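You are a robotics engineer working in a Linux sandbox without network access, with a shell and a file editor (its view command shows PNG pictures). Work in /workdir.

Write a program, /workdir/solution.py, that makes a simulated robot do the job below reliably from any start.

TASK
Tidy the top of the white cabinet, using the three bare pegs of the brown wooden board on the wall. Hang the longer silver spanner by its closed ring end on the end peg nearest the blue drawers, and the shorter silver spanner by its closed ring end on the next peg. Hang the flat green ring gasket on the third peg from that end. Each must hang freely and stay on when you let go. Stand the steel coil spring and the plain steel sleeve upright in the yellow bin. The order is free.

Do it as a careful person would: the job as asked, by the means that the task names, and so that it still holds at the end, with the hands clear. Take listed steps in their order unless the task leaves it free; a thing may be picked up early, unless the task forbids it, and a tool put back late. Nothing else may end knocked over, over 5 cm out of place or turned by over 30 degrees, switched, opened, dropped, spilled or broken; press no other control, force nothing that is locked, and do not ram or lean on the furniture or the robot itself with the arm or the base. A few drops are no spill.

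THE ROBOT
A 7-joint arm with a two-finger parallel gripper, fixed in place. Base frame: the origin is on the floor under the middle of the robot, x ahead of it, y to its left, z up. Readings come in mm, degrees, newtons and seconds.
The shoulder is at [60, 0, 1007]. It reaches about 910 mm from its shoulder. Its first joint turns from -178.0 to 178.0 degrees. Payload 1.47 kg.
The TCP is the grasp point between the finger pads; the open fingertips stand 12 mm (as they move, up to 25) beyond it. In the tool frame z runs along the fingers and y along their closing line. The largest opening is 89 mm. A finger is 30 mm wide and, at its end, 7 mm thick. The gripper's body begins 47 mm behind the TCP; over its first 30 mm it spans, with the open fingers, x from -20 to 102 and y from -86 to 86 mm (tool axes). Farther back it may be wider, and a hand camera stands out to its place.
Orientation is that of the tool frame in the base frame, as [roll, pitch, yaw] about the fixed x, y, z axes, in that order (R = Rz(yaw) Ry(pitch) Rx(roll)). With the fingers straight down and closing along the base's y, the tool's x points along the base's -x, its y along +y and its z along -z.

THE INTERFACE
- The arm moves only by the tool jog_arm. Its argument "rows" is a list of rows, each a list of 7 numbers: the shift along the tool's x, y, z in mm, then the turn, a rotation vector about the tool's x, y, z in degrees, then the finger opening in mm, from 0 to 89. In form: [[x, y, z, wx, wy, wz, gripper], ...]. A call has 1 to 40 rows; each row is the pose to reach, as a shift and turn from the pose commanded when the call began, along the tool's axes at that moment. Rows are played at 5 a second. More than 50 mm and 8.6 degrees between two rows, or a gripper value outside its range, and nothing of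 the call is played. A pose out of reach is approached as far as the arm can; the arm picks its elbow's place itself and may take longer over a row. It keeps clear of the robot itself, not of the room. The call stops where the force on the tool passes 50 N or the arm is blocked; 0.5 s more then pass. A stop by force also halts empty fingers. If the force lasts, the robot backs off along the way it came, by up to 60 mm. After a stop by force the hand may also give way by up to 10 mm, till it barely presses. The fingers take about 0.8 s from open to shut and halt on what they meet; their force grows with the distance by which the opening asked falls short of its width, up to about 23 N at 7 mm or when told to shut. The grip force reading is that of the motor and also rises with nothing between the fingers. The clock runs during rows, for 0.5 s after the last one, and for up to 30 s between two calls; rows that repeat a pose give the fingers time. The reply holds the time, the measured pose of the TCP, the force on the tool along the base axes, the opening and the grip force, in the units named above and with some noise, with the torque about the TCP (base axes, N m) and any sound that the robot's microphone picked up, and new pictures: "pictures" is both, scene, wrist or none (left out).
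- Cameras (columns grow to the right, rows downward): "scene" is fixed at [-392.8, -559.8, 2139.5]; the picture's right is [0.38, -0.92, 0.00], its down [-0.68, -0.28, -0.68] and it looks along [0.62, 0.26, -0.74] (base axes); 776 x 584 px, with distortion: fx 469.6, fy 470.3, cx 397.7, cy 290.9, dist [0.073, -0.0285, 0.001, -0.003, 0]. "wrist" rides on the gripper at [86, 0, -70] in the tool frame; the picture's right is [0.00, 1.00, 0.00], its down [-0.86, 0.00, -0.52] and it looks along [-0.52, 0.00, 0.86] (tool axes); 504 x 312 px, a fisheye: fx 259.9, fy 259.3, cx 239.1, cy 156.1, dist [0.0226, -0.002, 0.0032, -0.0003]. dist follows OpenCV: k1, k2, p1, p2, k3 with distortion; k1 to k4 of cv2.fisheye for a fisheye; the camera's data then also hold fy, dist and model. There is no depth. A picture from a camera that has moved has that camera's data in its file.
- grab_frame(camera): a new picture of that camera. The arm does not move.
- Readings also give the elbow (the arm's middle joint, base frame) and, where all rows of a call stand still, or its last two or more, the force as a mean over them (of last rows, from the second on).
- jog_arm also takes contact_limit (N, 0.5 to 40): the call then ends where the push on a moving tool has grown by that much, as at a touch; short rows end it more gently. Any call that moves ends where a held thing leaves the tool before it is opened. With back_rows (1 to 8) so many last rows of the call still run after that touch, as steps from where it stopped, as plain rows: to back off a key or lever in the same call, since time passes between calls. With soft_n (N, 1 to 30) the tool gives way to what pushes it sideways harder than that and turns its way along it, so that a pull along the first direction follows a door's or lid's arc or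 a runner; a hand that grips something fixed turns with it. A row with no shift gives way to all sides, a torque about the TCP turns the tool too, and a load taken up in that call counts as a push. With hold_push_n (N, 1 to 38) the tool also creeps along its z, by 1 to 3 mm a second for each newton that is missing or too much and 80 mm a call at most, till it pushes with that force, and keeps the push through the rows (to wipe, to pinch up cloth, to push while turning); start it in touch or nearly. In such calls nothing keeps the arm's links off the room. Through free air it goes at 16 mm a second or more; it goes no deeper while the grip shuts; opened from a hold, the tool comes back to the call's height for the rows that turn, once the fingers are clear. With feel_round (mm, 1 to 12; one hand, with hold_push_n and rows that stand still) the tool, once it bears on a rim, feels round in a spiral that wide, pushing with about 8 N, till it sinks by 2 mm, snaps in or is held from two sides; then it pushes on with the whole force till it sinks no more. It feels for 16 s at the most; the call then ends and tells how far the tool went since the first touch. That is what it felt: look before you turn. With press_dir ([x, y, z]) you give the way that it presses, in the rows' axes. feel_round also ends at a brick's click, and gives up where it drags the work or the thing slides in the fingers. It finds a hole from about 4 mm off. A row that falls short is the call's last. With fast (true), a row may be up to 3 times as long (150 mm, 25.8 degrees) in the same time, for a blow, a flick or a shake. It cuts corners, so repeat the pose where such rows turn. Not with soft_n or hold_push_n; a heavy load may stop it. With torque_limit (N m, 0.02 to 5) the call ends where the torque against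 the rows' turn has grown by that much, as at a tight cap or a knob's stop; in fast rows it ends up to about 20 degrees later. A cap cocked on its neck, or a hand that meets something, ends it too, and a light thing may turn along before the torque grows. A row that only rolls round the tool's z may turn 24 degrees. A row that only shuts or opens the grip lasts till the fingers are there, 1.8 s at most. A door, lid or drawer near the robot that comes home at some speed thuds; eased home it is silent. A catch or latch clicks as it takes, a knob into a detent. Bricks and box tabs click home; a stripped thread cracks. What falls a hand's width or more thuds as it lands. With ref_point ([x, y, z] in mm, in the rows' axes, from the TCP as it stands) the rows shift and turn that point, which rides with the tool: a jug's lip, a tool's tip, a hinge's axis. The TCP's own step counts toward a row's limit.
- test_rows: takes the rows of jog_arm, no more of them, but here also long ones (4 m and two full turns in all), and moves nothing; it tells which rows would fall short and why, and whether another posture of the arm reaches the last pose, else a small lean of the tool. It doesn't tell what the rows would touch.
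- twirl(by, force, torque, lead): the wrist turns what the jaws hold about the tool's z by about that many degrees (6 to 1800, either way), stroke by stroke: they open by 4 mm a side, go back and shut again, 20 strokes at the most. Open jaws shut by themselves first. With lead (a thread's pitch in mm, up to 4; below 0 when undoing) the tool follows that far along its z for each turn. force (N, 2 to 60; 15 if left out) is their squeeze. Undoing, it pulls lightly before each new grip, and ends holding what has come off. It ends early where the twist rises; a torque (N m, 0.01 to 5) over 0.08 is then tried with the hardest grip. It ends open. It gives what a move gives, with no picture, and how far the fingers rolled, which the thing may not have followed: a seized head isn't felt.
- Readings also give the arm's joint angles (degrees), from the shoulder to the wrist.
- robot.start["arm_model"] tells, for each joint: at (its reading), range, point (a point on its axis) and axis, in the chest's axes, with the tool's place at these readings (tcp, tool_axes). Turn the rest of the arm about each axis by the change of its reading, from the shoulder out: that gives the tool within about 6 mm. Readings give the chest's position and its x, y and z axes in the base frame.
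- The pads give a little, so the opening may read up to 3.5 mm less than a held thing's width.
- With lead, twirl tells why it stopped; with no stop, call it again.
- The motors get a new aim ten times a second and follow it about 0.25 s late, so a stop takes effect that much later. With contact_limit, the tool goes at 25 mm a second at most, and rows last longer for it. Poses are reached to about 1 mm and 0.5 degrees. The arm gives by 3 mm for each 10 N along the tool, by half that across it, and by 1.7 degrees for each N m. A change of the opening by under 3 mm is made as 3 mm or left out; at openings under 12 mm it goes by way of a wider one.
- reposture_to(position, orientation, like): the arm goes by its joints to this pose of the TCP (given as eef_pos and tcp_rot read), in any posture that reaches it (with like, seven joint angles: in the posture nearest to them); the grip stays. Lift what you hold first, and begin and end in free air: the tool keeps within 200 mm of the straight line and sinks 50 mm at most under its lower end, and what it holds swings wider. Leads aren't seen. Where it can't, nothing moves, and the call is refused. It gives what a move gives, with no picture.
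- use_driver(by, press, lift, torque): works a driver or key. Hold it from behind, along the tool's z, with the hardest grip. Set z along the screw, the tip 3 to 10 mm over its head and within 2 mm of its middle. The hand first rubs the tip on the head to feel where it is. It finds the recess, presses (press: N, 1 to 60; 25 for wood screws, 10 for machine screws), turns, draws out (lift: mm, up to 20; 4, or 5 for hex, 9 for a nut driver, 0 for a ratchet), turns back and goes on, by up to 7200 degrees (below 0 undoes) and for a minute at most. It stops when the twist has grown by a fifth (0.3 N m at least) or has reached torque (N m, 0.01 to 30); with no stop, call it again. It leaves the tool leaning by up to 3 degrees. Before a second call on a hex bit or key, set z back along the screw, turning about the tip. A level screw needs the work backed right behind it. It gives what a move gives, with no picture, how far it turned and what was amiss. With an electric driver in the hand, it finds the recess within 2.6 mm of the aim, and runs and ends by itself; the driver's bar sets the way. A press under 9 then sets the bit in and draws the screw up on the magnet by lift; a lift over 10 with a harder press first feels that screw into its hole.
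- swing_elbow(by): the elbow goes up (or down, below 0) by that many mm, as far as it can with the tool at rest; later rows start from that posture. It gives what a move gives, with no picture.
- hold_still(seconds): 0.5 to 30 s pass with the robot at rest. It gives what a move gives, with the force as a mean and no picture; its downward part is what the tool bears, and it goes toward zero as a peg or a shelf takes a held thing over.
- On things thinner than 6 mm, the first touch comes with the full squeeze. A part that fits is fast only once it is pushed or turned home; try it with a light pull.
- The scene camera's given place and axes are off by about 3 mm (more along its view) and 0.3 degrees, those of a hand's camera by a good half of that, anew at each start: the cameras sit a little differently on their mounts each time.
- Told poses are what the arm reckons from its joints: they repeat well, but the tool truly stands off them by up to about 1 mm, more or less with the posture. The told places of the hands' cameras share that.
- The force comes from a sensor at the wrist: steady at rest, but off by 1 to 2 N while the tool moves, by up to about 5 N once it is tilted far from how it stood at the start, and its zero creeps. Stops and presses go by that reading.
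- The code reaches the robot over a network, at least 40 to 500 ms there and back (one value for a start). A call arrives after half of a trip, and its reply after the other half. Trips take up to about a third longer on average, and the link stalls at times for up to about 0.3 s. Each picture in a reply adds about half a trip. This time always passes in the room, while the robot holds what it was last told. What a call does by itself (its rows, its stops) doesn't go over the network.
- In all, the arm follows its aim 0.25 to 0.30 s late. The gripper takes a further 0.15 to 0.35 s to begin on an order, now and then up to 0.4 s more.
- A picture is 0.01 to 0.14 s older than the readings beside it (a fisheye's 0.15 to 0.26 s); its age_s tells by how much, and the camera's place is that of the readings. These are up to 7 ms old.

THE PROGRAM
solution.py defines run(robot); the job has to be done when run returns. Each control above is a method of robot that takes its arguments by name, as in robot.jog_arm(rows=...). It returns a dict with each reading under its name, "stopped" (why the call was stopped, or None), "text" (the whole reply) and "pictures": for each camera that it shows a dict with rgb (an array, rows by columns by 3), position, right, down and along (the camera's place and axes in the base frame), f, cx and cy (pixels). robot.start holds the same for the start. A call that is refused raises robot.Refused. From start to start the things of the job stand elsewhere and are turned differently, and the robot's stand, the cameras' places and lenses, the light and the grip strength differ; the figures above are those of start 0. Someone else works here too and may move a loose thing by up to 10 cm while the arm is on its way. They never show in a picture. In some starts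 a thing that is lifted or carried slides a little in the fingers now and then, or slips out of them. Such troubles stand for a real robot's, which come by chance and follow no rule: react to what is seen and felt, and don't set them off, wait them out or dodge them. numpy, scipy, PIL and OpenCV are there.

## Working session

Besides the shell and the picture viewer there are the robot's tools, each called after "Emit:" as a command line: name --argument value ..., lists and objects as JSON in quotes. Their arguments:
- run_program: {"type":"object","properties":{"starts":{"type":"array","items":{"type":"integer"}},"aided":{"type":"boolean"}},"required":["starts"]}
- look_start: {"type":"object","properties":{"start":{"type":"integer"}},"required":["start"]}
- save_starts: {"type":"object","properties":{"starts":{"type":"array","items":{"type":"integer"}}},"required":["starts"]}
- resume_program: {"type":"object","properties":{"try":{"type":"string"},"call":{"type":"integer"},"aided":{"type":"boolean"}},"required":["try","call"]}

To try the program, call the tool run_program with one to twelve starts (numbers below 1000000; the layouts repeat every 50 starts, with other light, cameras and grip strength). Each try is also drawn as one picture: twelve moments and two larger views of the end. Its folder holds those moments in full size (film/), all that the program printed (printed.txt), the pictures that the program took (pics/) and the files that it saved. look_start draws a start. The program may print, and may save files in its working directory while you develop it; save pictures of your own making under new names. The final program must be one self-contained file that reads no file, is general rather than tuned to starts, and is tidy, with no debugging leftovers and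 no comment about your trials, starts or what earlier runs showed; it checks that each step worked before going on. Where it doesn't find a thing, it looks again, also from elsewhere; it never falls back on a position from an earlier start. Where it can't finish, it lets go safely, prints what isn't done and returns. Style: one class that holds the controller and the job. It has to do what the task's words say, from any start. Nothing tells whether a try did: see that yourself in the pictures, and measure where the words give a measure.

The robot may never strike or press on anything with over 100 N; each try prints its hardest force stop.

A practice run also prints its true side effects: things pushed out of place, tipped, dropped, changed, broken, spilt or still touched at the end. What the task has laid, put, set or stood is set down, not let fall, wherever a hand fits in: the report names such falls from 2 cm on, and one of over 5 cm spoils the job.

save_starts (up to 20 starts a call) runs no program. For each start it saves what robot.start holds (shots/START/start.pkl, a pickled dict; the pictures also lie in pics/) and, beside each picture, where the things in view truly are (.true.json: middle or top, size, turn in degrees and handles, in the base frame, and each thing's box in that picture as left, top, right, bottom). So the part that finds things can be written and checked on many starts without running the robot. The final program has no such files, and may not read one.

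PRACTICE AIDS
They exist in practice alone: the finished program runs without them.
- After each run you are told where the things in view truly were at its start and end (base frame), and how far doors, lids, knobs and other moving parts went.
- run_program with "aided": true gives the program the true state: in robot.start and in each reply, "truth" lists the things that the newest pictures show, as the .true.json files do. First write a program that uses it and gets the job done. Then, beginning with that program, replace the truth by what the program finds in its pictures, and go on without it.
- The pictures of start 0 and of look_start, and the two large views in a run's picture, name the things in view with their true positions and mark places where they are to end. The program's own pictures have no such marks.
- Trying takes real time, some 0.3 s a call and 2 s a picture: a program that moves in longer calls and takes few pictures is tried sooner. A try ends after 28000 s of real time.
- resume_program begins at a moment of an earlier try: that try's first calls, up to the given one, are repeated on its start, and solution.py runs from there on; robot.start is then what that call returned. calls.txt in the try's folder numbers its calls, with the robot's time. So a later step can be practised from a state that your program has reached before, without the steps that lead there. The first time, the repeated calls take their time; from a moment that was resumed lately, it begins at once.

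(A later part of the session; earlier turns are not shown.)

```bash
cd /workdir && cat src/b_vision.py src/c_motion.py
```

```text
# An outline is a list of parts (look, samples). A sample is a point on an edge, the edge's way, and two
# normals: the edge shows where the first faces the camera and the second does not. A null normal sets no terms.
# A look weighs the logarithms of red, green and blue. Under "plain" any edge counts; under the others,
# the colour has to be on the edge's left.
LOOKS = {"plain": ((1 / 3, 1 / 3, 1 / 3), (0.5, 0, -0.5)), "warm": ((1, 0, -1),), "cold": ((-1, 0, 1),),
         "green": ((-1, 1, 0),), "light": ((1 / 3, 1 / 3, 1 / 3),)}


def line(start, end, count, front=0.0, back=0.0):
    samples = np.zeros((count, 4, 3))
    samples[:, 0] = np.linspace(start, end, 2 * count + 1)[1::2]
    samples[:, 1], samples[:, 2], samples[:, 3] = unit(np.subtract(end, start)), front, back
    return samples


def arc(middle, radius, count, start=0, end=360, near_side=False):
    outward = heading(np.linspace(start, end, 2 * count + 1)[1::2])
    return np.stack([middle + radius * outward, np.cross(UP, outward) * np.sign(end - start),
                     outward * near_side, 0 * outward], 1)


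def solid(side, across, spacing):
    """The rim of a convex solid: one side's corners, clockwise as seen from outside it, and the way across."""
    side, samples = np.array(side, float), []
    ways = unit(np.roll(side, -1, 0) - side)
    normals, inward = unit(np.cross(ways, across)), unit(across)
    for corner, following, normal, before in zip(side, np.roll(side, -1, 0), normals, np.roll(normals, 1, 0)):
        for start, end, one, other in ((corner, following, normal, -inward), (corner + across, corner, normal, before),
                                       (following + across, corner + across, normal, inward)):
            count = int(np.linalg.norm(end - start) / spacing) + 1
            samples += [line(start, end, count, one, other), line(end, start, count, other, one)]
    return np.vstack(samples)


def box(corners, spacing):
    (left, front, low), (right, back, high) = corners
    return solid([(left, front, low), (left, front, high), (right, front, high), (right, front, low)],
                 Y * (back - front), spacing)


def outline_of(thing):
    """The edges by which a thing is known, in its own frame."""
    if thing.kind == "bin":
        length, width, height = BIN.length - 1, BIN.width - 2, BIN.height - 3
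        side = [(-length, -width, 0), (-length - BIN.lip, -width, height), (length, -width, height), (length, -width, 0)]
        rim = solid(side, 2 * width * Y, 25)
        front = np.array([(length, -width, BIN.front), (length, width, BIN.front)])
        return [("warm", rim[(rim[:, 0, 0] < length) | (rim[:, 0, 2] < height)]), ("plain", line(*front, 12))]
    top = UP * (thing.height - 1)
    if thing.kind == "gasket":
        return [("green", np.vstack([arc(top, thing.outer, 36), arc(top, thing.inner, 20, 360, 0)]))]
    if thing.kind == "spanner":
        jaw, edges = top - X * thing.span, [arc(top, thing.outer, 18, -140, 140), arc(top, thing.inner, 18)]
        for side in (-1, 1):
            beside, mouth = Y * side * thing.width / 2 + UP * thing.height / 2, jaw + Y * side * (thing.inner - 0.3)
            edges += [line(beside - X * thing.outer, beside - X * (thing.span - thing.jaw), 14),
                      arc(jaw, thing.jaw, 8, side * 35, side * 150), line(mouth - X * 0.85 * thing.jaw, mouth, 3),
                      line(mouth + X, jaw + X * 0.56 * thing.inner, 2)]
        return [("plain", np.vstack(edges))]
    edges = [arc(top, thing.outer, 24), arc(top, thing.inner, 18), arc(UP * 2, thing.foot, 24, near_side=True)]
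    edges += [line(Y * side * thing.outer + UP * 8, Y * side * thing.outer + top, 8) for side in (-1, 1)]
    return [("plain", np.vstack(edges))]


def posed(thing, axes):
    """What its outline needs of a thing's axes: of a tube, only the one that it is round about."""
    return axes[..., 2] if thing.kind == "upright" else axes


def pixels(view, points):
    """The columns and rows at which points, given in a camera's own axes, show in its picture."""
    x, y, z = np.moveaxis(points, -1, 0)
    k = [float(value) for value in view.dist]
    if view.model == "fisheye":
        off = np.hypot(x, y) + 1e-3
        angle = np.arctan2(off, z)
        square = np.minimum(angle * angle, 2)
        scale = angle * (1 + square * (k[0] + square * (k[1] + square * (k[2] + square * k[3])))) / off
        x, y = x * scale, y * scale
    else:
        x, y = x / np.maximum(z, 1), y / np.maximum(z, 1)
        square = np.minimum(x * x + y * y, 2)
        scale = 1 + square * (k[0] + square * (k[1] + square * k[4])) + 2 * (k[2] * y + k[3] * x)
        x, y = x * scale + k[3] * square, y * scale + k[2] * square
    return view.cx - 0.5 + view.f * x, view.cy - 0.5 + view.fy * y


def edge_table(view, look, spread):
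    """For 16 ways, how clear an edge running that way is within the spread of each pixel, from 0 to 255."""
    if (look, spread) in view.tables:
        return view.tables[look, spread]
    if spread:
        disc = cv2.getStructuringElement(cv2.MORPH_ELLIPSE, (2 * spread + 1,) * 2)
        table = [cv2.dilate(layer, disc) for layer in edge_table(view, look, 0)]
    else:
        layers = [view.logs @ np.float32(weights) for weights in LOOKS[look]]
        slopes = np.array([[cv2.Scharr(layer, -1, *way, scale=1 / 32) for way in ((1, 0), (0, 1))] for layer in layers])
        steep = np.sqrt((slopes ** 2).sum((0, 1))) + 1e-6
        clear = 255 * steep / (cv2.dilate(steep, np.ones((5, 5))) + 0.025)
        table = []
        for x, y, _ in heading(np.arange(16) * 22.5).tolist():
            across = (slopes[:, 0] * y - slopes[:, 1] * x) / steep
            table.append(clear * ((across if look == "plain" else np.maximum(across, 0)) ** 2).sum(0) ** 2)
    view.tables[look, spread] = np.array(table, np.uint8)
    return view.tables[look, spread]


def turns_about(axis, degrees):
    return Rotation.from_rotvec(np.radians(degrees)[:, None] * axis).as_matrix()


def sixteenth(angle):
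    return np.round(angle * (8 / np.pi)).astype(int) % 16


def placed(balls, at, axes):
    return np.column_stack([at + balls[:, :3] @ axes.T, balls[:, 3]])


def peg_outline():
    """A peg's edges about its tip, as seen from the front."""
    axes = aim(-LIP_WAY, X)
    edges = [arc(0 * UP, PEG_RADIUS, 14) @ axes.T]
    for side in (-1, 1):
        beside = X * side * PEG_RADIUS
        bend = beside + LIP_WAY * PEG_LIP
        edges += [line(beside, bend, 3), line(bend, bend + Y * PEG_SHANK, 6)]
    return np.vstack(edges)


def top_outline(count):
    (left, front, _), (right, back, _) = CABINET
    corners = np.array([(left, front, TOP), (right, front, TOP), (right, back, TOP), (left, back, TOP)])
    return np.vstack([line(start, end, count) for start, end in zip(corners, np.roll(corners, -1, 0))])


def furniture_outline():
    """The room's large edges, by which it is found from afar."""
    return [("warm", box(BOARD, 40)), ("cold", box(np.add(DRAWERS, (14 * X, 0 * X)), 70)), ("light", top_outline(12))]


def room_outline():
    """The edges by which the room is measured from nearby."""
    pegs = [peg_outline() + np.outer((1, 0, 0, 0), tip) for tip in PEG_TIPS]
    return [("warm", box(BOARD, 15)), ("light", top_outline(25)), ("plain", np.vstack(pegs))]


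@cache
def bin_balls():
    """Balls that fill the bin's walls, in its own frame."""
    corners = [np.array((x * (BIN.length - 2), y * (BIN.width - 2), 0)) for x, y in ((1, 1), (-1, 1), (-1, -1), (1, -1))]
    heights = (BIN.height, BIN.height, BIN.height, BIN.front)
    return np.vstack([capsule(start + UP * z, end + UP * z, 5) for start, end, height
                      in zip(corners, np.roll(corners, -1, 0), heights) for z in np.linspace(4, height - 3, 9)])

class Tidier:
    """The arm's controller and the job."""

    def __init__(self, robot):
        self.robot = robot
        self.reading = robot.start
        self.opening = 89.0
        self.load = None
        self.way_back = []
        self.random = np.random.default_rng(0)
        self.base_at, self.base_axes = np.zeros(3), np.eye(3)
        self.mount = np.zeros(6)
        self.tips = PEG_TIPS.copy()
        self.board_views, self.clutter, self.surveys, self.stale = [], [], 0, True
        self.bin = Record(name="yellow bin", kind="bin", clear=0.40)
        self.long = Record(name="longer spanner", kind="spanner", clear=0.48, peg=0, span=242.0, outer=21.6,
                           inner=13.3, jaw=26.5, width=23.0, height=7.0, hold=74.0, balance=138.0)
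        self.short = Record(name="shorter spanner", kind="spanner", clear=0.48, peg=1, span=164.0, outer=14.6,
                            inner=9.0, jaw=18.0, width=15.5, height=6.0, hold=68.0, balance=93.0)
        self.gasket = Record(name="ring gasket", kind="gasket", clear=0.45, peg=2, outer=55.0, inner=30.0,
                             width=28.0, height=3.0)
        self.sleeve = Record(name="sleeve", kind="upright", clear=0.41, outer=21.0, inner=16.5, foot=25.0,
                             width=42.0, height=70.0)
        self.spring = Record(name="coil spring", kind="upright", clear=0.34, outer=21.5, inner=16.5, foot=21.5,
                             width=44.0, height=50.0)
        self.things = [self.long, self.short, self.gasket, self.sleeve, self.spring]
        for thing in self.things + [self.bin]:
            thing.at, thing.yaw, thing.done = None, 0.0, False
        self.learn_arm(robot.start["arm_model"], robot.start["chest position"])

    # ---------------------------------------------------------------- the arm's model

    def learn_arm(self, model, chest):
        """Takes over the joints' axes, and puts the links' balls where they are at the model's readings."""
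        self.model_angles, self.limits = np.array(model["at"]), np.array(model["range"])
        self.pivots, self.axes = np.array(model["point"]) + chest, unit(model["axis"])
        self.crosses = np.cross(np.eye(3), self.axes[:, None])[:, None]
        self.model_tool = np.array(model["tcp"]) + chest, np.array(model["tool_axes"]).T
        self.limits[3, 0], self.limits[5] = 26, (-70, 150)
        turns, shifts = self.links(np.zeros((1, 7)))
        self.link_balls = []
        for link, start, end, radius in LINKS:
            balls = capsule(start, end, radius)
            balls[:, :3] = (balls[:, :3] + self.pivots[1] - shifts[link][0]) @ turns[link][0]
            self.link_balls.append((link, balls))

    def links(self, joints):
        """For each link, the turns and shifts that take it from the model into the room, per posture."""
        angles = np.radians(joints - self.model_angles).T[..., None, None]
        steps = np.eye(3) + np.sin(angles) * self.crosses + (1 - np.cos(angles)) * (self.crosses @ self.crosses)
        turns, shifts = np.empty((8, len(joints), 3, 3)), np.empty((8, len(joints), 3))
        turns[0], shifts[0] = self.base_axes, self.base_at
        for link, (step, pivot) in enumerate(zip(steps, self.pivots)):
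            turns[link + 1] = turns[link] @ step
            shifts[link + 1] = shifts[link] + (turns[link] - turns[link + 1]) @ pivot
        return turns, shifts

    def tool(self, turns, shifts):
        return turns[7] @ self.model_tool[0] + shifts[7], turns[7] @ self.model_tool[1]

    def solve(self, joints, pose, rounds):
        """Brings each posture to the pose by the least joint motion, as the arm does; tells which got there."""
        for _ in range(rounds):
            turns, shifts = self.links(joints)
            at, frame = self.tool(turns, shifts)
            left = pose[1] @ frame.transpose(0, 2, 1)
            sines = (left - left.transpose(0, 2, 1))[:, (2, 0, 1), (1, 2, 0)] / 2
            sine = np.linalg.norm(sines, axis=1, keepdims=True) + 1e-9
            twist = sines / sine * np.arctan2(sine, (np.trace(left, 0, 1, 2)[:, None] - 1) / 2)
            error = np.hstack([pose[0] - at, 200 * twist])
            reached = np.linalg.norm(error, axis=1) < 1.0
            if reached.all():
                break
            axes = np.einsum("knij,kj->nki", turns[:7], self.axes)
            pivots = np.einsum("knij,kj->nki", turns[:7], self.pivots) + shifts[:7].transpose(1, 0, 2)
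            effect = np.concatenate([np.cross(axes, at[:, None] - pivots), 200 * axes], 2)
            weights = np.linalg.solve(effect.transpose(0, 2, 1) @ effect + 50 * np.eye(6), error[..., None])
            step = np.degrees(effect @ weights)[..., 0]
            step /= np.maximum(1, np.abs(step).max(1, keepdims=True) / 20)
            joints = np.clip(joints + step, self.limits[:, 0] + 9, self.limits[:, 1] - 9)
        return joints, reached

    def wrist(self, pose):
        """Where the wrist is for a pose of the tool: from the shoulder, in the base's axes."""
        return self.base_axes.T @ (pose[0] - 247 * pose[1][:, 2] - self.base_at) - self.pivots[1]

    def postures(self, pose):
        """Different postures that reach the pose with the elbow up."""
        wrist = self.wrist(pose)
        if np.linalg.norm(wrist) > REACH:
            return np.zeros((0, 7))
        seeds = [(bearing(wrist) + swing, lean, -swing, 85, 0, 60, roll)
                 for swing, lean, roll in product((0, -45, 45), (-25, 30), (-125, 0, 125))]
        joints, reached = self.solve(np.array(seeds), pose, 25)
        joints = joints[reached]
        return joints[np.unique(np.round(joints / 20), axis=0, return_index=True)[1]]

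    def strain(self, joints):
        """How awkward each posture is: near a joint's end, twisted, or straight in the shoulder or the wrist."""
        room = np.minimum(joints - self.limits[:, 0], self.limits[:, 1] - joints)
        return (0.3 * np.maximum(25 - room, 0).sum(-1) + 0.15 * np.maximum(25 - joints[..., 5], 0)
                + 0.1 * np.maximum(8 - np.abs(joints[..., 1]), 0) + 0.03 * np.abs(joints[..., 2])
                + 0.01 * np.abs(joints[..., 4]))

    # ---------------------------------------------------------------- keeping clear

    def obstacles(self, without=()):
        """The room and the things in it as prisms, without those named. An unsurveyed top counts as covered."""
        found = [block(corners, 5) for corners in (BOARD, DRAWERS, HANDLES, CABINET_FRONT)]
        found += [block(corners, 2) for corners in WALLS] + self.clutter
        found.append(block((CABINET[0], (*CABINET[1][:2], TOP - 40 if "top" in without else TOP + 75 * self.stale))))
        mast = self.base_at + self.base_axes @ (-100, 180, 1100)
        head = self.base_at + self.base_axes @ (-65, 150, 1545)
        found += [prism(mast, (0, 0, 400), rounding=55), prism(head, (0, 0, 85), rounding=115)]
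        for peg in range(6):
            if ("peg", peg) not in without:
                found.append(prism((-peg * PEG_PITCH, -43, PEG_HEIGHT - 15), (5 + 25 * (peg > 2), 45, 35)))
        if self.bin.at is not None:
            found += self.bin_walls()
        for thing in self.things:
            if thing.name in without or thing.at is None:
                continue
            if thing.kind == "upright":
                found.append(prism(thing.at + UP * thing.height / 2, (0, 0, thing.height / 2), 0, thing.outer + 1))
                found.append(prism(thing.at + UP * 3, (0, 0, 3), 0, thing.foot))
            elif thing.done:
                drop = getattr(thing, "span", 0) / 2
                found.append(prism(thing.at - UP * drop, (thing.outer + 8, 25, drop + thing.outer + 8)))
            else:
                found.append(prism(thing.at + UP * 3, (0, 0, 4), 0, thing.outer))
                if thing.kind == "spanner":
                    jaw = thing.at - thing.span * heading(thing.yaw) + UP * 3
                    found.append(prism(jaw, (0, 0, 4), 0, thing.jaw))
                    found.append(prism((thing.at + jaw) / 2, (thing.span / 2, thing.width / 2, 5), thing.yaw))
        return found

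    def bin_walls(self):
        axes, half = turn(UP, self.bin.yaw), BIN.wall / 2
        walls = [((0, side * (BIN.width - half)), (BIN.length, half), BIN.height) for side in (-1, 1)]
        walls.append(((BIN.length - half, 0), (half, BIN.width), BIN.front))
        walls.append(((half - BIN.length - BIN.lip / 2, 0), (half + BIN.lip / 2, BIN.width), BIN.height))
        return [prism(self.bin.at + axes @ (*at, height / 2), (*size, height / 2), self.bin.yaw)
                for at, size, height in walls]

    @staticmethod
    def hand_gap(poses, balls, prisms):
        """The least gap that balls which ride on the tool keep, for each pose."""
        at, frames = np.array([pose[0] for pose in poses]), np.array([pose[1] for pose in poses])
        return (gaps(at[:, None] + balls[:, :3] @ frames.transpose(0, 2, 1), prisms) - balls[:, 3]).min(1)

    def arm_gap(self, joints, prisms, balls=None):
        """The least gap of the arm, and of balls that ride on the tool, for each posture."""
        turns, shifts = self.links(joints)
        points = [shifts[link][:, None] + row[:, :3] @ turns[link].transpose(0, 2, 1)
                  for link, row in self.link_balls]
        radii = np.concatenate([row[:, 3] for _, row in self.link_balls])
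        gap = (gaps(np.concatenate(points, 1), prisms) - radii).min(1)
        if balls is None:
            return gap
        at, frames = self.tool(turns, shifts)
        column = prism(self.base_at + self.base_axes @ self.pivots[0] - UP * 400, (0, 0, 560), rounding=140)
        carried = gaps(at[:, None] + balls[:, :3] @ frames.transpose(0, 2, 1), prisms + [column])
        return np.minimum(gap, (carried - balls[:, 3]).min(1))

    def best_posture(self, path, prisms, starts=None):
        """The merit and the posture from which the arm best follows the path; None if it can't.

        Without postures to start from, the path is worked back from its end, where it is tightest.
        """
        steps = in_steps(path if starts is not None else path[::-1], 25, 8)
        course = [starts if starts is not None else self.postures(path[-1])]
        for pose in steps:
            if not len(course[-1]):
                return None
            joints, reached = self.solve(course[-1], pose, 6)
            reached &= np.abs(joints - course[-1]).max(1) < 25
            course = [passed[reached] for passed in course + [joints]]
        if not len(course[-1]):
            return None
        course = np.array(course if starts is not None else course[::-1])
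        gap = self.arm_gap(course.reshape(-1, 7), prisms).reshape(course.shape[:2]).min(0)
        merit = (np.minimum(gap, GOOD_GAP) - self.strain(course).max(0)
                 - 0.006 * np.abs(course[0] - self.joints).sum(1))
        best = np.argmax(np.where(gap >= LEAST_GAP, merit, -np.inf))
        return Record(merit=merit[best], joints=course[0, best]) if gap[best] >= LEAST_GAP else None

    def route(self, start, goal, prisms, balls, depth=2):
        """Postures between which straight joint motions keep clear, ending with the goal; None if none is found."""
        ends = self.arm_gap(np.array([start, goal]), prisms, balls)

        def clear(a, b):
            course = np.linspace(a, b, int(np.abs(b - a).sum() / 4) + 2)
            needed = np.full(len(course), 25.0)
            for end, gap in zip((start, goal), ends):
                needed = np.minimum(needed, gap - 2 + 0.4 * np.abs(course - end).sum(1))
            return all((self.arm_gap(course[part], prisms, balls) >= needed[part]).all()
                       for part in (slice(0, None, 5), slice(None)))

        if clear(start, goal):
            return [goal]
        spread = self.random.uniform(8, 45, (200, 1)) * self.random.normal(size=(200, 7))
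        vias = np.clip(start + (goal - start) * self.random.uniform(0, 1, (200, 1)) + spread,
                       self.limits[:, 0] + 15, self.limits[:, 1] - 15)
        vias = vias[self.arm_gap(vias, prisms, balls) > 40]
        vias = vias[np.argsort(np.linalg.norm(vias - start, axis=1) + np.linalg.norm(vias - goal, axis=1))]
        reachable = []
        for via in vias[:70]:
            if clear(start, via):
                if clear(via, goal):
                    return [via, goal]
                reachable.append(via)
        for via in reachable[:3] if depth else ():
            rest = self.route(via, goal, prisms, balls, depth - 1)
            if rest:
                return [via] + rest
        return None

    # ---------------------------------------------------------------- moving

    @property
    def joints(self):
        return np.array(self.reading["joint angles"])

    @property
    def pose(self):
        frame = Rotation.from_euler("xyz", self.reading["tcp_rot"], degrees=True).as_matrix()
        return self.base_at + self.base_axes @ self.reading["eef_pos"], self.base_axes @ frame

    def carried_balls(self):
        balls = hand_balls(round(self.reading["gripper_width"]))
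        return np.vstack([balls, self.load.hold.balls]) if self.load else balls

    def call(self, control, **arguments):
        """Runs a control of the robot and tells why it stopped, if it did. A lost load is a setback."""
        self.reading = getattr(self.robot, control)(**arguments)
        stopped = self.reading["stopped"]
        if self.load and (abs(self.reading["gripper_width"] - self.load.width) > 6
                          or "left the tool" in (stopped or "")):
            thing, self.load = self.load.thing, None
            raise Setback(f"the {thing.name} left the fingers")
        return stopped

    def jog(self, poses, step=35.0, feel=None):
        """Moves the tool in straight lines. With feel (N) it ends at a touch, and tells whether there was one."""
        steps = in_steps([self.pose] + list(poses), step, 7)
        limit = {"contact_limit": feel} if feel else {}
        for first in range(0, len(steps), 40):
            at, frame = self.pose
            rows = [[*frame.T @ (to - at), *Rotation.from_matrix(frame.T @ turned).as_rotvec(degrees=True),
                     self.opening] for to, turned in steps[first:first + 40]]
            stopped = self.call("jog_arm", rows=np.array(rows).tolist(), **limit)
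            if stopped and feel:
                return True
            if stopped or np.linalg.norm(self.pose[0] - steps[first:first + 40][-1][0]) > 8:
                raise Setback(f"the arm fell short of its aim ({stopped or 'no stop was told'})")
        return False

    def shift(self, offset, **how):
        at, frame = self.pose
        return self.jog([(at + offset, frame)], **how)

    def settle(self, pose):
        """Goes to a pose nearby and takes up what the arm's play leaves of the way."""
        self.jog([pose], step=15)
        if np.linalg.norm(self.pose[0] - pose[0]) > 1.0:
            self.jog([pose])

    def grip(self, opening, press=None):
        """Opens or shuts the fingers and tells their opening then. With press (N) they bear on the top meanwhile."""
        before, self.opening = [0, 0, 0, 0, 0, 0, self.opening], float(opening)
        rows = [[0, 0, 0, 0, 0, 0, self.opening]] * 4
        if press:
            self.call("jog_arm", rows=[before] * 4 + rows, hold_push_n=press, press_dir=(-self.pose[1][2]).tolist())
        else:
            self.call("jog_arm", rows=rows)
        return self.reading["gripper_width"]

    def travel(self, goal):
        """Takes the arm to a posture by a route that keeps clear."""
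        for _ in range(4):
            if self.off_posture(goal) < 1.5:
                return
            route = self.route(self.joints, goal, self.obstacles(), self.carried_balls())
            if route and all(self.sweep(posture) for posture in route):
                return
        raise Setback("no clear way was found for the arm")

    def sweep(self, goal):
        """A straight joint motion; tells whether the arm made it.

        It goes in parts in which the tool keeps near a line and no joint sinks much more than the tool does.
        """
        start = self.joints
        turns, shifts = self.links(np.linspace(start, goal, 21))
        at, frames = self.tool(turns, shifts)
        heights = np.einsum("knj,kj->nk", turns[:7, :, 2], self.pivots) + shifts[:7, :, 2].T
        floor = min(at[0, 2], at[-1, 2])
        if (np.linalg.norm(np.cross(at - at[0], unit(at[-1] - at[0] + 1e-6)), axis=1).max() > 120
                or at[:, 2].min() < floor - 30 or (heights[0] - heights).max() > 65 + at[0, 2] - floor
                or np.abs(goal - start).max() > 150):
            return self.sweep((start + goal) / 2) and self.sweep(goal)
        angles = Rotation.from_matrix(self.base_axes.T @ frames[-1]).as_euler("xyz", degrees=True)
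        try:
            stopped = self.call("reposture_to", position=(self.base_axes.T @ (at[-1] - self.base_at)).tolist(),
                                orientation=angles.tolist(), like=goal.tolist())
        except self.robot.Refused:
            return np.abs(goal - start).max() > 25 and self.sweep((start + goal) / 2) and self.sweep(goal)
        if stopped:
            raise Setback(f"the arm was stopped on its way ({stopped})")
        return self.off_posture(goal) < 10

    def off_posture(self, goal):
        """How far the joints are from a posture. Under an upright upper arm, the first and third act as one."""
        off = self.joints - goal
        return np.abs([off[0] + off[2], off[0] * np.sin(np.radians(goal[1])), off[1], *off[3:]]).max()

    def face(self, target, distance, leanings):
        """Points the hand's camera at a target, by the best of some (azimuth, tilt); tells whether any would do."""
        prisms, best = self.obstacles(), None
        for rank, (azimuth, tilt) in enumerate(leanings):
            frame = leaning(azimuth, tilt)
            pose = target - frame @ (CAMERA_AT + CAMERA_WAY * distance), frame
            posture = self.best_posture([pose], prisms)
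            if posture and self.arm_gap(posture.joints[None], prisms, self.carried_balls())[0] > 25:
                if not best or posture.merit - rank > best[0]:
                    best = posture.merit - rank, posture.joints
                if best[0] > GOOD_GAP - 5 - rank:
                    break
        if best:
            self.travel(best[1])
        return bool(best)
```

```bash
cd /workdir && cat src/d_see.py
```

```text
    # ---------------------------------------------------------------- matching outlines to pictures

    def view(self, picture):
        """A picture made ready for matching, with what the hand covers counted as unseen."""
        logs = np.log(cv2.GaussianBlur(picture["rgb"].astype(np.float32), (0, 0), 0.6) + 12)
        view = Record(**picture, logs=logs, tables={}, on_hand=picture["model"] == "fisheye")
        view.doubt = 0 if view.on_hand else 3
        view.depth = np.zeros(logs.shape[:2], np.float32)
        view.depth[2:-2, 2:-2] = np.inf
        return self.hidden(view, placed(hand_balls(round(self.reading["gripper_width"])), *self.pose))

    def camera(self, view):
        """A view's place and axes in the room."""
        axes = self.base_axes @ np.column_stack([view.right, view.down, view.along])
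        at = self.base_at + self.base_axes @ view.position
        if view.on_hand:
            return at + axes @ self.mount[:3], axes @ Rotation.from_rotvec(self.mount[3:], degrees=True).as_matrix()
        return at, axes

    def hidden(self, view, balls, nearer=0.0):
        """The view with whatever is behind these balls, or less than so much before them, counted as unseen."""
        eye, axes = self.camera(view)
        local, depth = (balls[:, :3] - eye) @ axes, np.full_like(view.depth, np.inf)
        distances, (columns, rows) = np.linalg.norm(local, axis=1), pixels(view, local)
        for ball in np.argsort(-distances):
            distance, radius = distances[ball], balls[ball, 3]
            if local[ball, 2] > 0.3 * distance > 0.6 * radius:
                cv2.circle(depth, (round(columns[ball]), round(rows[ball])), round(view.f * radius / distance + 2),
                           distance - radius - nearer, -1)
        return Record(**{**vars(view), "depth": np.minimum(depth, view.depth)})

    def cast(self, view, samples, at, axes):
        """Where samples show in a view for each pose, which way they run, and how much each counts.

        For a round thing only its axis is given; the samples are then turned about it to face the camera.
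        """
        eye, camera = self.camera(view)
        if axes.ndim == 2:
            side = unit(np.cross(axes, at - eye) + 1e-9)
            axes = np.stack([np.cross(side, axes), side, axes], -1)
        kind = np.float32 if len(at) > 1 else float
        to_camera, place = (axes.transpose(0, 2, 1) @ camera).astype(kind), ((at - eye) @ camera).astype(kind)
        point, way, front, back = samples.astype(kind).transpose(1, 0, 2)
        local = point @ to_camera + place[:, None]
        column, row = pixels(view, local)
        right, down = np.subtract(pixels(view, local + way @ to_camera), (column, row))
        height, width = view.depth.shape
        cell = np.clip(row + 0.5, 0, height - 1).astype(int) * width + np.clip(column + 0.5, 0, width - 1).astype(int)
        distance, sight = np.sqrt(np.einsum("nsi,nsi->ns", local, local)), (to_camera @ place[..., None])[..., 0]
        facing = (sight @ front.T + (point * front).sum(1) <= 0) & (sight @ back.T + (point * back).sum(1) >= 0)
        seen = facing & (distance < view.depth.ravel()[cell])
        return Record(column=column, row=row, cell=cell, angle=np.arctan2(down, right), distance=distance[seen],
                      facing=facing, weight=seen * np.minimum(np.hypot(right, down), 1))

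    def agreement(self, views, outline, at, axes, slack, wholly=0.0):
        """How well the pictures bear an outline out at each pose, from 0 to 1, if it may be off by the slack (mm).

        With wholly, edges that should show but are in none of the pictures count so much against it.
        """
        found, weight = np.zeros(len(at)), np.zeros(len(at))
        for look, samples in outline:
            shown, facing = np.zeros((2, len(at), len(samples)), np.float32)
            for view in views:
                cast = self.cast(view, samples, at, axes)
                shown += cast.weight
                facing += cast.facing / len(views)
                if len(cast.distance):
                    spread = slack * view.f / np.median(cast.distance[::7]) + view.doubt
                    table = edge_table(view, look, max(s for s in (0, 1, 2, 3, 4, 6, 9, 13, 19) if s <= spread + 0.3))
                    found += (cast.weight * table.ravel()[sixteenth(cast.angle) * view.depth.size + cast.cell]).sum(1)
            weight += (shown + 0.08 + wholly * facing * (shown == 0)).sum(1)
        return found / weight / 255

    def fit(self, views, outline, place, start, reach, step, beam=40, wholly=0.0, pull=0.0):
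        """The values, within reach of the start, that place an outline best, and how well it fits there.

        place turns rows of values into poses. The search narrows from a grid with the given steps, each of
        which should move the outline by about as many mm as the first. Straying from the start costs up to the pull.
        """
        step = np.array(step, float)
        spans = [np.arange(-count, count + 1) for count in np.round(reach / np.where(step, step, np.inf))]
        grid, around = np.array(list(product(*spans))), np.array(list(product(*[(-1, 0, 1) if size else (0,) for size in step])))
        while True:
            values = start + grid * step
            scores = np.concatenate([self.agreement(views, outline, *place(part), 0.6 * step[0], wholly)
                                     for part in np.array_split(values, len(values) // 2000 + 1)])
            scores -= pull * np.minimum(step[0] * np.linalg.norm(grid, axis=1) / 15, 1)
            best = np.argsort(-scores)[:beam]
            if step[0] < 0.3:
                return values[best[0]], scores[best[0]]
            grid = np.unique((2 * grid[best, None] + around).reshape(-1, len(step)), axis=0)
            step, beam = step / 2, max(beam // 2, 6)

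    def edge_marks(self, view, look, samples, reach):
        """The samples of the room that have a clear edge within reach (pixels), with its place and normal."""
        cast = self.cast(view, samples, *AS_IT_IS)
        normals = np.column_stack([-np.sin(cast.angle[0]), np.cos(cast.angle[0])])
        offsets = np.linspace(-reach, reach, 4 * reach + 1)
        spots = np.column_stack([cast.column[0], cast.row[0]])[:, None] + offsets[:, None] * normals[:, None]
        layers = np.broadcast_to(sixteenth(cast.angle).T, spots.shape[:2])
        clear = map_coordinates(edge_table(view, look, 0), [layers, spots[..., 1], spots[..., 0]], float, order=1)
        peak = np.maximum(clear - 0.75 * clear.max(1, keepdims=True), 0) + 1e-9
        peak *= np.abs(offsets - offsets[clear.argmax(1), None]) < 1.6
        marks = (spots * peak[..., None]).sum(1) / peak.sum(1)[:, None]
        weights = np.sqrt(cast.weight[0] * clear.max(1) / 255)
        kept = (weights > 0) & (clear.max(1) > 70)
        return Record(view=view, samples=samples[kept], marks=marks[kept], normals=normals[kept], weights=weights[kept])

    # ---------------------------------------------------------------- finding the room

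    def look(self, camera="wrist", at_load=False):
        """A new view, once the arm is at rest. Unless it is to show the load, what that covers counts as unseen."""
        self.call("hold_still", seconds=0.5)
        view = self.view(self.robot.grab_frame(camera=camera)["pictures"][camera])
        return self.hidden(view, placed(self.load.hold.balls, *self.pose)) if self.load and not at_load else view

    def look_down(self, x, y, distance, tilt, swing=0.0):
        """A view of a spot on the top, in a list that is empty if the arm can't get one."""
        target = np.array([x, y, TOP])
        radial = bearing(target - self.base_at)
        leanings = [(radial * part + swing, tilt + off) for off in (0, -10, 10, -20) for part in (0.5, 0, 1, 1.5)]
        return [self.look()] if self.face(target, distance, leanings) else []

    def look_at_pegs(self, azimuth):
        """A view of the bare pegs' end of the board, in a list that is empty if the arm can't get one."""
        target = np.array([-PEG_PITCH, -40, PEG_HEIGHT - 30])
        return [self.look()] if self.face(target, 300, [(azimuth, tilt) for tilt in (82, 75, 100)]) else []

    @property
    def stand(self):
        """Where the robot stands in the room: x, y and yaw."""
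        return np.array([*self.base_at[:2], bearing(self.base_axes[:, 0])])

    @stand.setter
    def stand(self, values):
        self.base_at, self.base_axes = np.array([values[0], values[1], 0.0]), turn(UP, values[2])

    def fit_stand(self, views, outline, start, reach, step, wholly=0.0):
        """Takes the stand from which the room's outline fits best, and tells how well."""
        def place(values):
            axes = self.base_axes @ turns_about(UP, -values[:, 2])
            return self.base_at - (axes[..., :2] @ values[:, :2, None])[..., 0], axes

        self.stand, score = self.fit(views, outline, place, start, reach, (step, step, step / 15), 200, wholly)
        return score

    def find_room(self):
        """Finds where the robot stands: roughly with the fixed camera, then from the board with the hand's."""
        if not any(self.fit_stand([self.look("scene")], furniture_outline(), (-450, -600, 0), (400, 400, 180), 50, 0.5)
                   > 0.18 for _ in range(3)):
            raise Setback("the board, the drawers and the cabinet were not found")
        rough = self.stand
        for azimuth in (105, 70, 90, 120, 55):
            self.board_views += self.look_at_pegs(azimuth)
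            if len(self.board_views) > 1:
                if self.fit_stand(self.board_views, room_outline(), rough, (40, 40, 3), 10) > 0.25:
                    return
                self.stand = rough
        raise Setback("the pegs were not found")

    def calibrate(self, views):
        """Adjusts the robot's stand, and how the hand's camera sits, till the room's edges agree in all views."""
        def misses(values):
            self.mount, self.stand = values[:6], values[6:]
            found = [self.mount / (2, 2, 3, 0.25, 0.25, 0.25)]
            for edges in marked:
                cast = self.cast(edges.view, edges.samples, *AS_IT_IS)
                off = ((np.column_stack([cast.column[0], cast.row[0]]) - edges.marks) * edges.normals).sum(1)
                found.append(edges.weights * off / (1 + (off / 0.7) ** 2) ** 0.35)
            return np.concatenate(found)

        for reach in (6, 4, 3, 2):
            marked = [self.edge_marks(view, *part, reach) for view, part in product(views, room_outline())]
            values = least_squares(misses, [*self.mount, *self.stand], max_nfev=6).x
            self.mount, self.stand = values[:6], values[6:]

    # ---------------------------------------------------------------- finding things

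    def in_bin(self, points):
        """Whether points are over the bin's floor."""
        if self.bin.at is None:
            return np.zeros(points.shape[:-1], bool)
        return (np.abs((points - self.bin.at) @ turn(UP, self.bin.yaw))[..., :2] < (BIN.length, BIN.width)).all(-1)

    def locate(self, thing, views, reach=None, wholly=0.0):
        """A thing's best place in the views: within reach (mm) of where it was, or else anywhere on the top."""
        middle, turning = getattr(thing, "span", 0) / 2, thing.kind in ("spanner", "bin")
        low, high = np.array(CABINET)[:, :2]

        def place(values):
            at = np.column_stack([np.clip(values[:, :2], low + 20, high - 20), np.full(len(values), TOP)])
            at += middle * heading(values[:, 2])
            at[:, 2] += BIN.wall * self.in_bin(at) * (thing.kind == "upright")
            return at, posed(thing, turns_about(UP, values[:, 2]))

        def best(start, reach, step, *how):
            values, score = self.fit(views, outline_of(thing), place, start, reach, (step, step, turning * step / 2), *how)
            return Record(at=place(values[None])[0][0], yaw=values[2], score=score, values=values)

        if reach:
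            start = [*(thing.at - middle * heading(thing.yaw))[:2], thing.yaw]
            return best(start, (reach, reach, reach / 2), max(reach / 5, 3), 40, wholly, 0.05)
        found = best([*(low + high) / 2, 0], (*(high - low) / 2, 180), 20 if turning else 8, 300, 1.0)
        if turning:
            return max(found, best(found.values + (0, 0, 180), (12, 12, 6), 3, 40, 1.0), key=lambda it: it.score)
        return found

    def unhidden(self, views, thing):
        """The views without what the other things cover or lie close behind."""
        others = [placed(self.thing_balls(other), other.at, turn(UP, other.yaw)) for other in self.things
                  if other is not thing and other.at is not None and other.at[2] < TOP + 100]
        others += [[(*patch[:3], 22)] for patch in self.clutter]
        if others:
            views = [self.hidden(view, np.vstack(others) + (0, 0, 0, 6), 30) for view in views]
        if thing is not self.bin and self.bin.at is not None:
            views = [self.hidden(view, placed(bin_balls(), self.bin.at, turn(UP, self.bin.yaw)), 3) for view in views]
        return views

    def coloured_things(self, views):
        """Prisms over the coloured things that the views show on the top. Yellow is the bin or its reflection."""
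        low, high = np.array(CABINET)[:, :2]
        cells = np.stack(np.meshgrid(*[np.arange(a, b, 5) for a, b in zip(low, high)]), -1)
        samples = np.zeros((cells.size // 2, 4, 3))
        samples[:, 0, :2], samples[:, 0, 2], samples[:, 1] = cells.reshape(-1, 2), TOP + 15, X
        coloured, seen = np.zeros(len(samples)), np.zeros(len(samples))
        for view in views:
            cast = self.cast(view, samples, *AS_IT_IS)
            visible, tints = cast.weight[0] > 0, np.diff(view.logs).reshape(-1, 2)[cast.cell[0]]
            if visible.any():
                tints = tints - np.median(tints[visible], 0)
                coloured += visible * (np.linalg.norm(tints, axis=1) > 0.2) * (tints[:, 1] > -0.1)
                seen += visible
        points = samples[:, 0] - UP * 15
        marked = (coloured > 0.7 * seen) & (gaps(points, self.obstacles(["top"])) > 12) & ~self.in_bin(points)
        count, labels = cv2.connectedComponents(np.uint8(marked).reshape(cells.shape[:2]))
        patches = [cv2.minAreaRect(np.float32(cells[labels == label])) for label in range(1, count)
                   if (labels == label).sum() >= 6]
        return [prism((*middle, TOP + 18), (*np.divide(size, 2), 18), yaw, 20) for middle, size, yaw in patches]

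    def search(self, thing, views):
        """Finds a thing on the top. A doubtful place is looked at from nearer, which adds to the views."""
        found = self.locate(thing, self.unhidden(views, thing))
        for distance, swing in ((260, 0), (300, 25)):
            if found.score < thing.clear:
                middle = found.at - getattr(thing, "span", 0) / 2 * heading(found.yaw)
                views += self.look_down(*middle[:2], distance, 50, swing)
                found = self.locate(thing, self.unhidden(views, thing))
        if found.score > 0.85 * thing.clear:
            thing.at, thing.yaw = found.at, found.yaw
        thing.done = thing.done and thing.at is not None and self.in_bin(thing.at)

    def survey(self):
        """Looks over the top, from other places each time, and finds all that lies or stands there."""
        sought = [thing for thing in (self.bin, self.gasket, self.long, self.short, self.sleeve, self.spring)
                  if not (self.load and self.load.thing is thing or thing.done and thing.kind != "upright")]
        for thing in sought:
            thing.at = None
        if not self.load and self.opening < 80:
            self.grip(89)
        self.clutter, views = [], []
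        for station in STATIONS:
            views += self.look_down(*(*station, 0) + self.random.uniform(-1, 1, 5) * (20, 20, 0, 5, 15) * bool(self.surveys))
        self.surveys += 1
        self.calibrate(self.board_views + views)
        for thing in sought:
            if thing.kind not in ("bin", "gasket") and not self.clutter:
                self.clutter = self.coloured_things(self.unhidden(views, None))
            self.search(thing, views)
        self.stale = False

    def see_again(self, thing, within=8.0):
        """Looks from where the hand is whether a thing is still within so many mm of its place, and notes it anew."""
        found = self.locate(thing, self.unhidden([self.look()], thing), 100 if thing is self.bin else within + 7)
        if found.score < 0.7 * thing.clear or np.linalg.norm(found.at - thing.at) > within:
            self.stale = True
            raise Setback(f"the {thing.name} is not seen where it was")
        if thing is not self.bin:
            thing.at, thing.yaw = found.at, found.yaw

    def see_load(self, view):
        """Takes the hold that a flat load is seen to be in, if it is seen clearly, and tells whether it was."""
        (at, frame), thing, hold = self.pose, self.load.thing, self.load.first_hold
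        pads = np.array([0, 0, fingertip(self.load.width) - 3])

        def in_tool(values):
            turns = turns_about(Y, values[:, 3])
            return pads + values[:, :3] - turns @ (pads + hold.offset @ hold.frame), turns @ hold.frame.T

        def place(values):
            middles, axes = in_tool(values)
            return at + middles @ frame.T, frame @ axes

        values, score = self.fit([view], outline_of(thing), place, (0, 0, 1, 0), (24, 0, 0, 30), (3, 2, 1, 2), 100, 0.2)
        if score > 0.7 * thing.clear:
            (middle,), (axes,) = in_tool(values[None])
            self.load.hold = self.hold_of(thing, -middle @ axes, axes.T, hold.opening)
        return score > 0.7 * thing.clear

    def see_tip(self, view, peg):
        """Notes where a peg's tip is seen, if it is seen clearly."""
        def place(values):
            return values, np.broadcast_to(np.eye(3), (len(values), 3, 3))

        tip, score = self.fit([view], [("plain", peg_outline())], place, PEG_TIPS[peg], (4, 0, 4), (1, 0, 1))
        if score > 0.3:
            self.tips[peg] = tip

    def seen_done(self, thing, view):
        """Whether a view shows a thing hanging on its peg, or standing in the bin; if so, notes its place."""
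        def place(values):
            axes = turns_about(Y, values[:, 1]) @ turns_about(UP, values[:, 2]) @ turns_about(X, values[:, 3])
            axes = axes @ aim(-Y, UP)
            rest = PEG_TIPS[thing.peg] * X + values[:, :1] * Y + UP * (PEG_HEIGHT + PEG_RADIUS)
            return rest - axes @ (thing.inner, 0, thing.height / 2), axes

        if thing.kind == "upright":
            found = self.locate(thing, self.unhidden([view], thing), 15, 0.5)
            at, seen = found.at, found.score > 0.9 * thing.clear and self.in_bin(found.at)
        else:
            values, score = self.fit([view], outline_of(thing), place, (-40, 0, 0, 0), (36, 6, 32, 4), (6, 3, 8, 4),
                                     100, 0.5)
            at, seen = place(values[None])[0][0], score > 0.7 * thing.clear
        if seen:
            thing.at = at
        return seen

    def confirm(self, things):
        """Checks that things are where they belong: from here, and then from elsewhere. Any other is a setback."""
        view = self.look()
        doubtful = [thing for thing in things if not self.seen_done(thing, view)]
        for thing, swing in product(list(doubtful), (0, -20, 20)):
            if thing in doubtful:
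                for view in (self.look_down(*thing.at[:2], 260, 45, swing) if thing.kind == "upright"
                             else self.look_at_pegs(90 + swing)):
                    doubtful = [other for other in doubtful if not self.seen_done(other, view)]
        for thing in doubtful:
            if thing.kind != "upright":
                thing.done = False
        if doubtful:
            raise Setback(f"the {doubtful[0].name} is not seen where it belongs")
```

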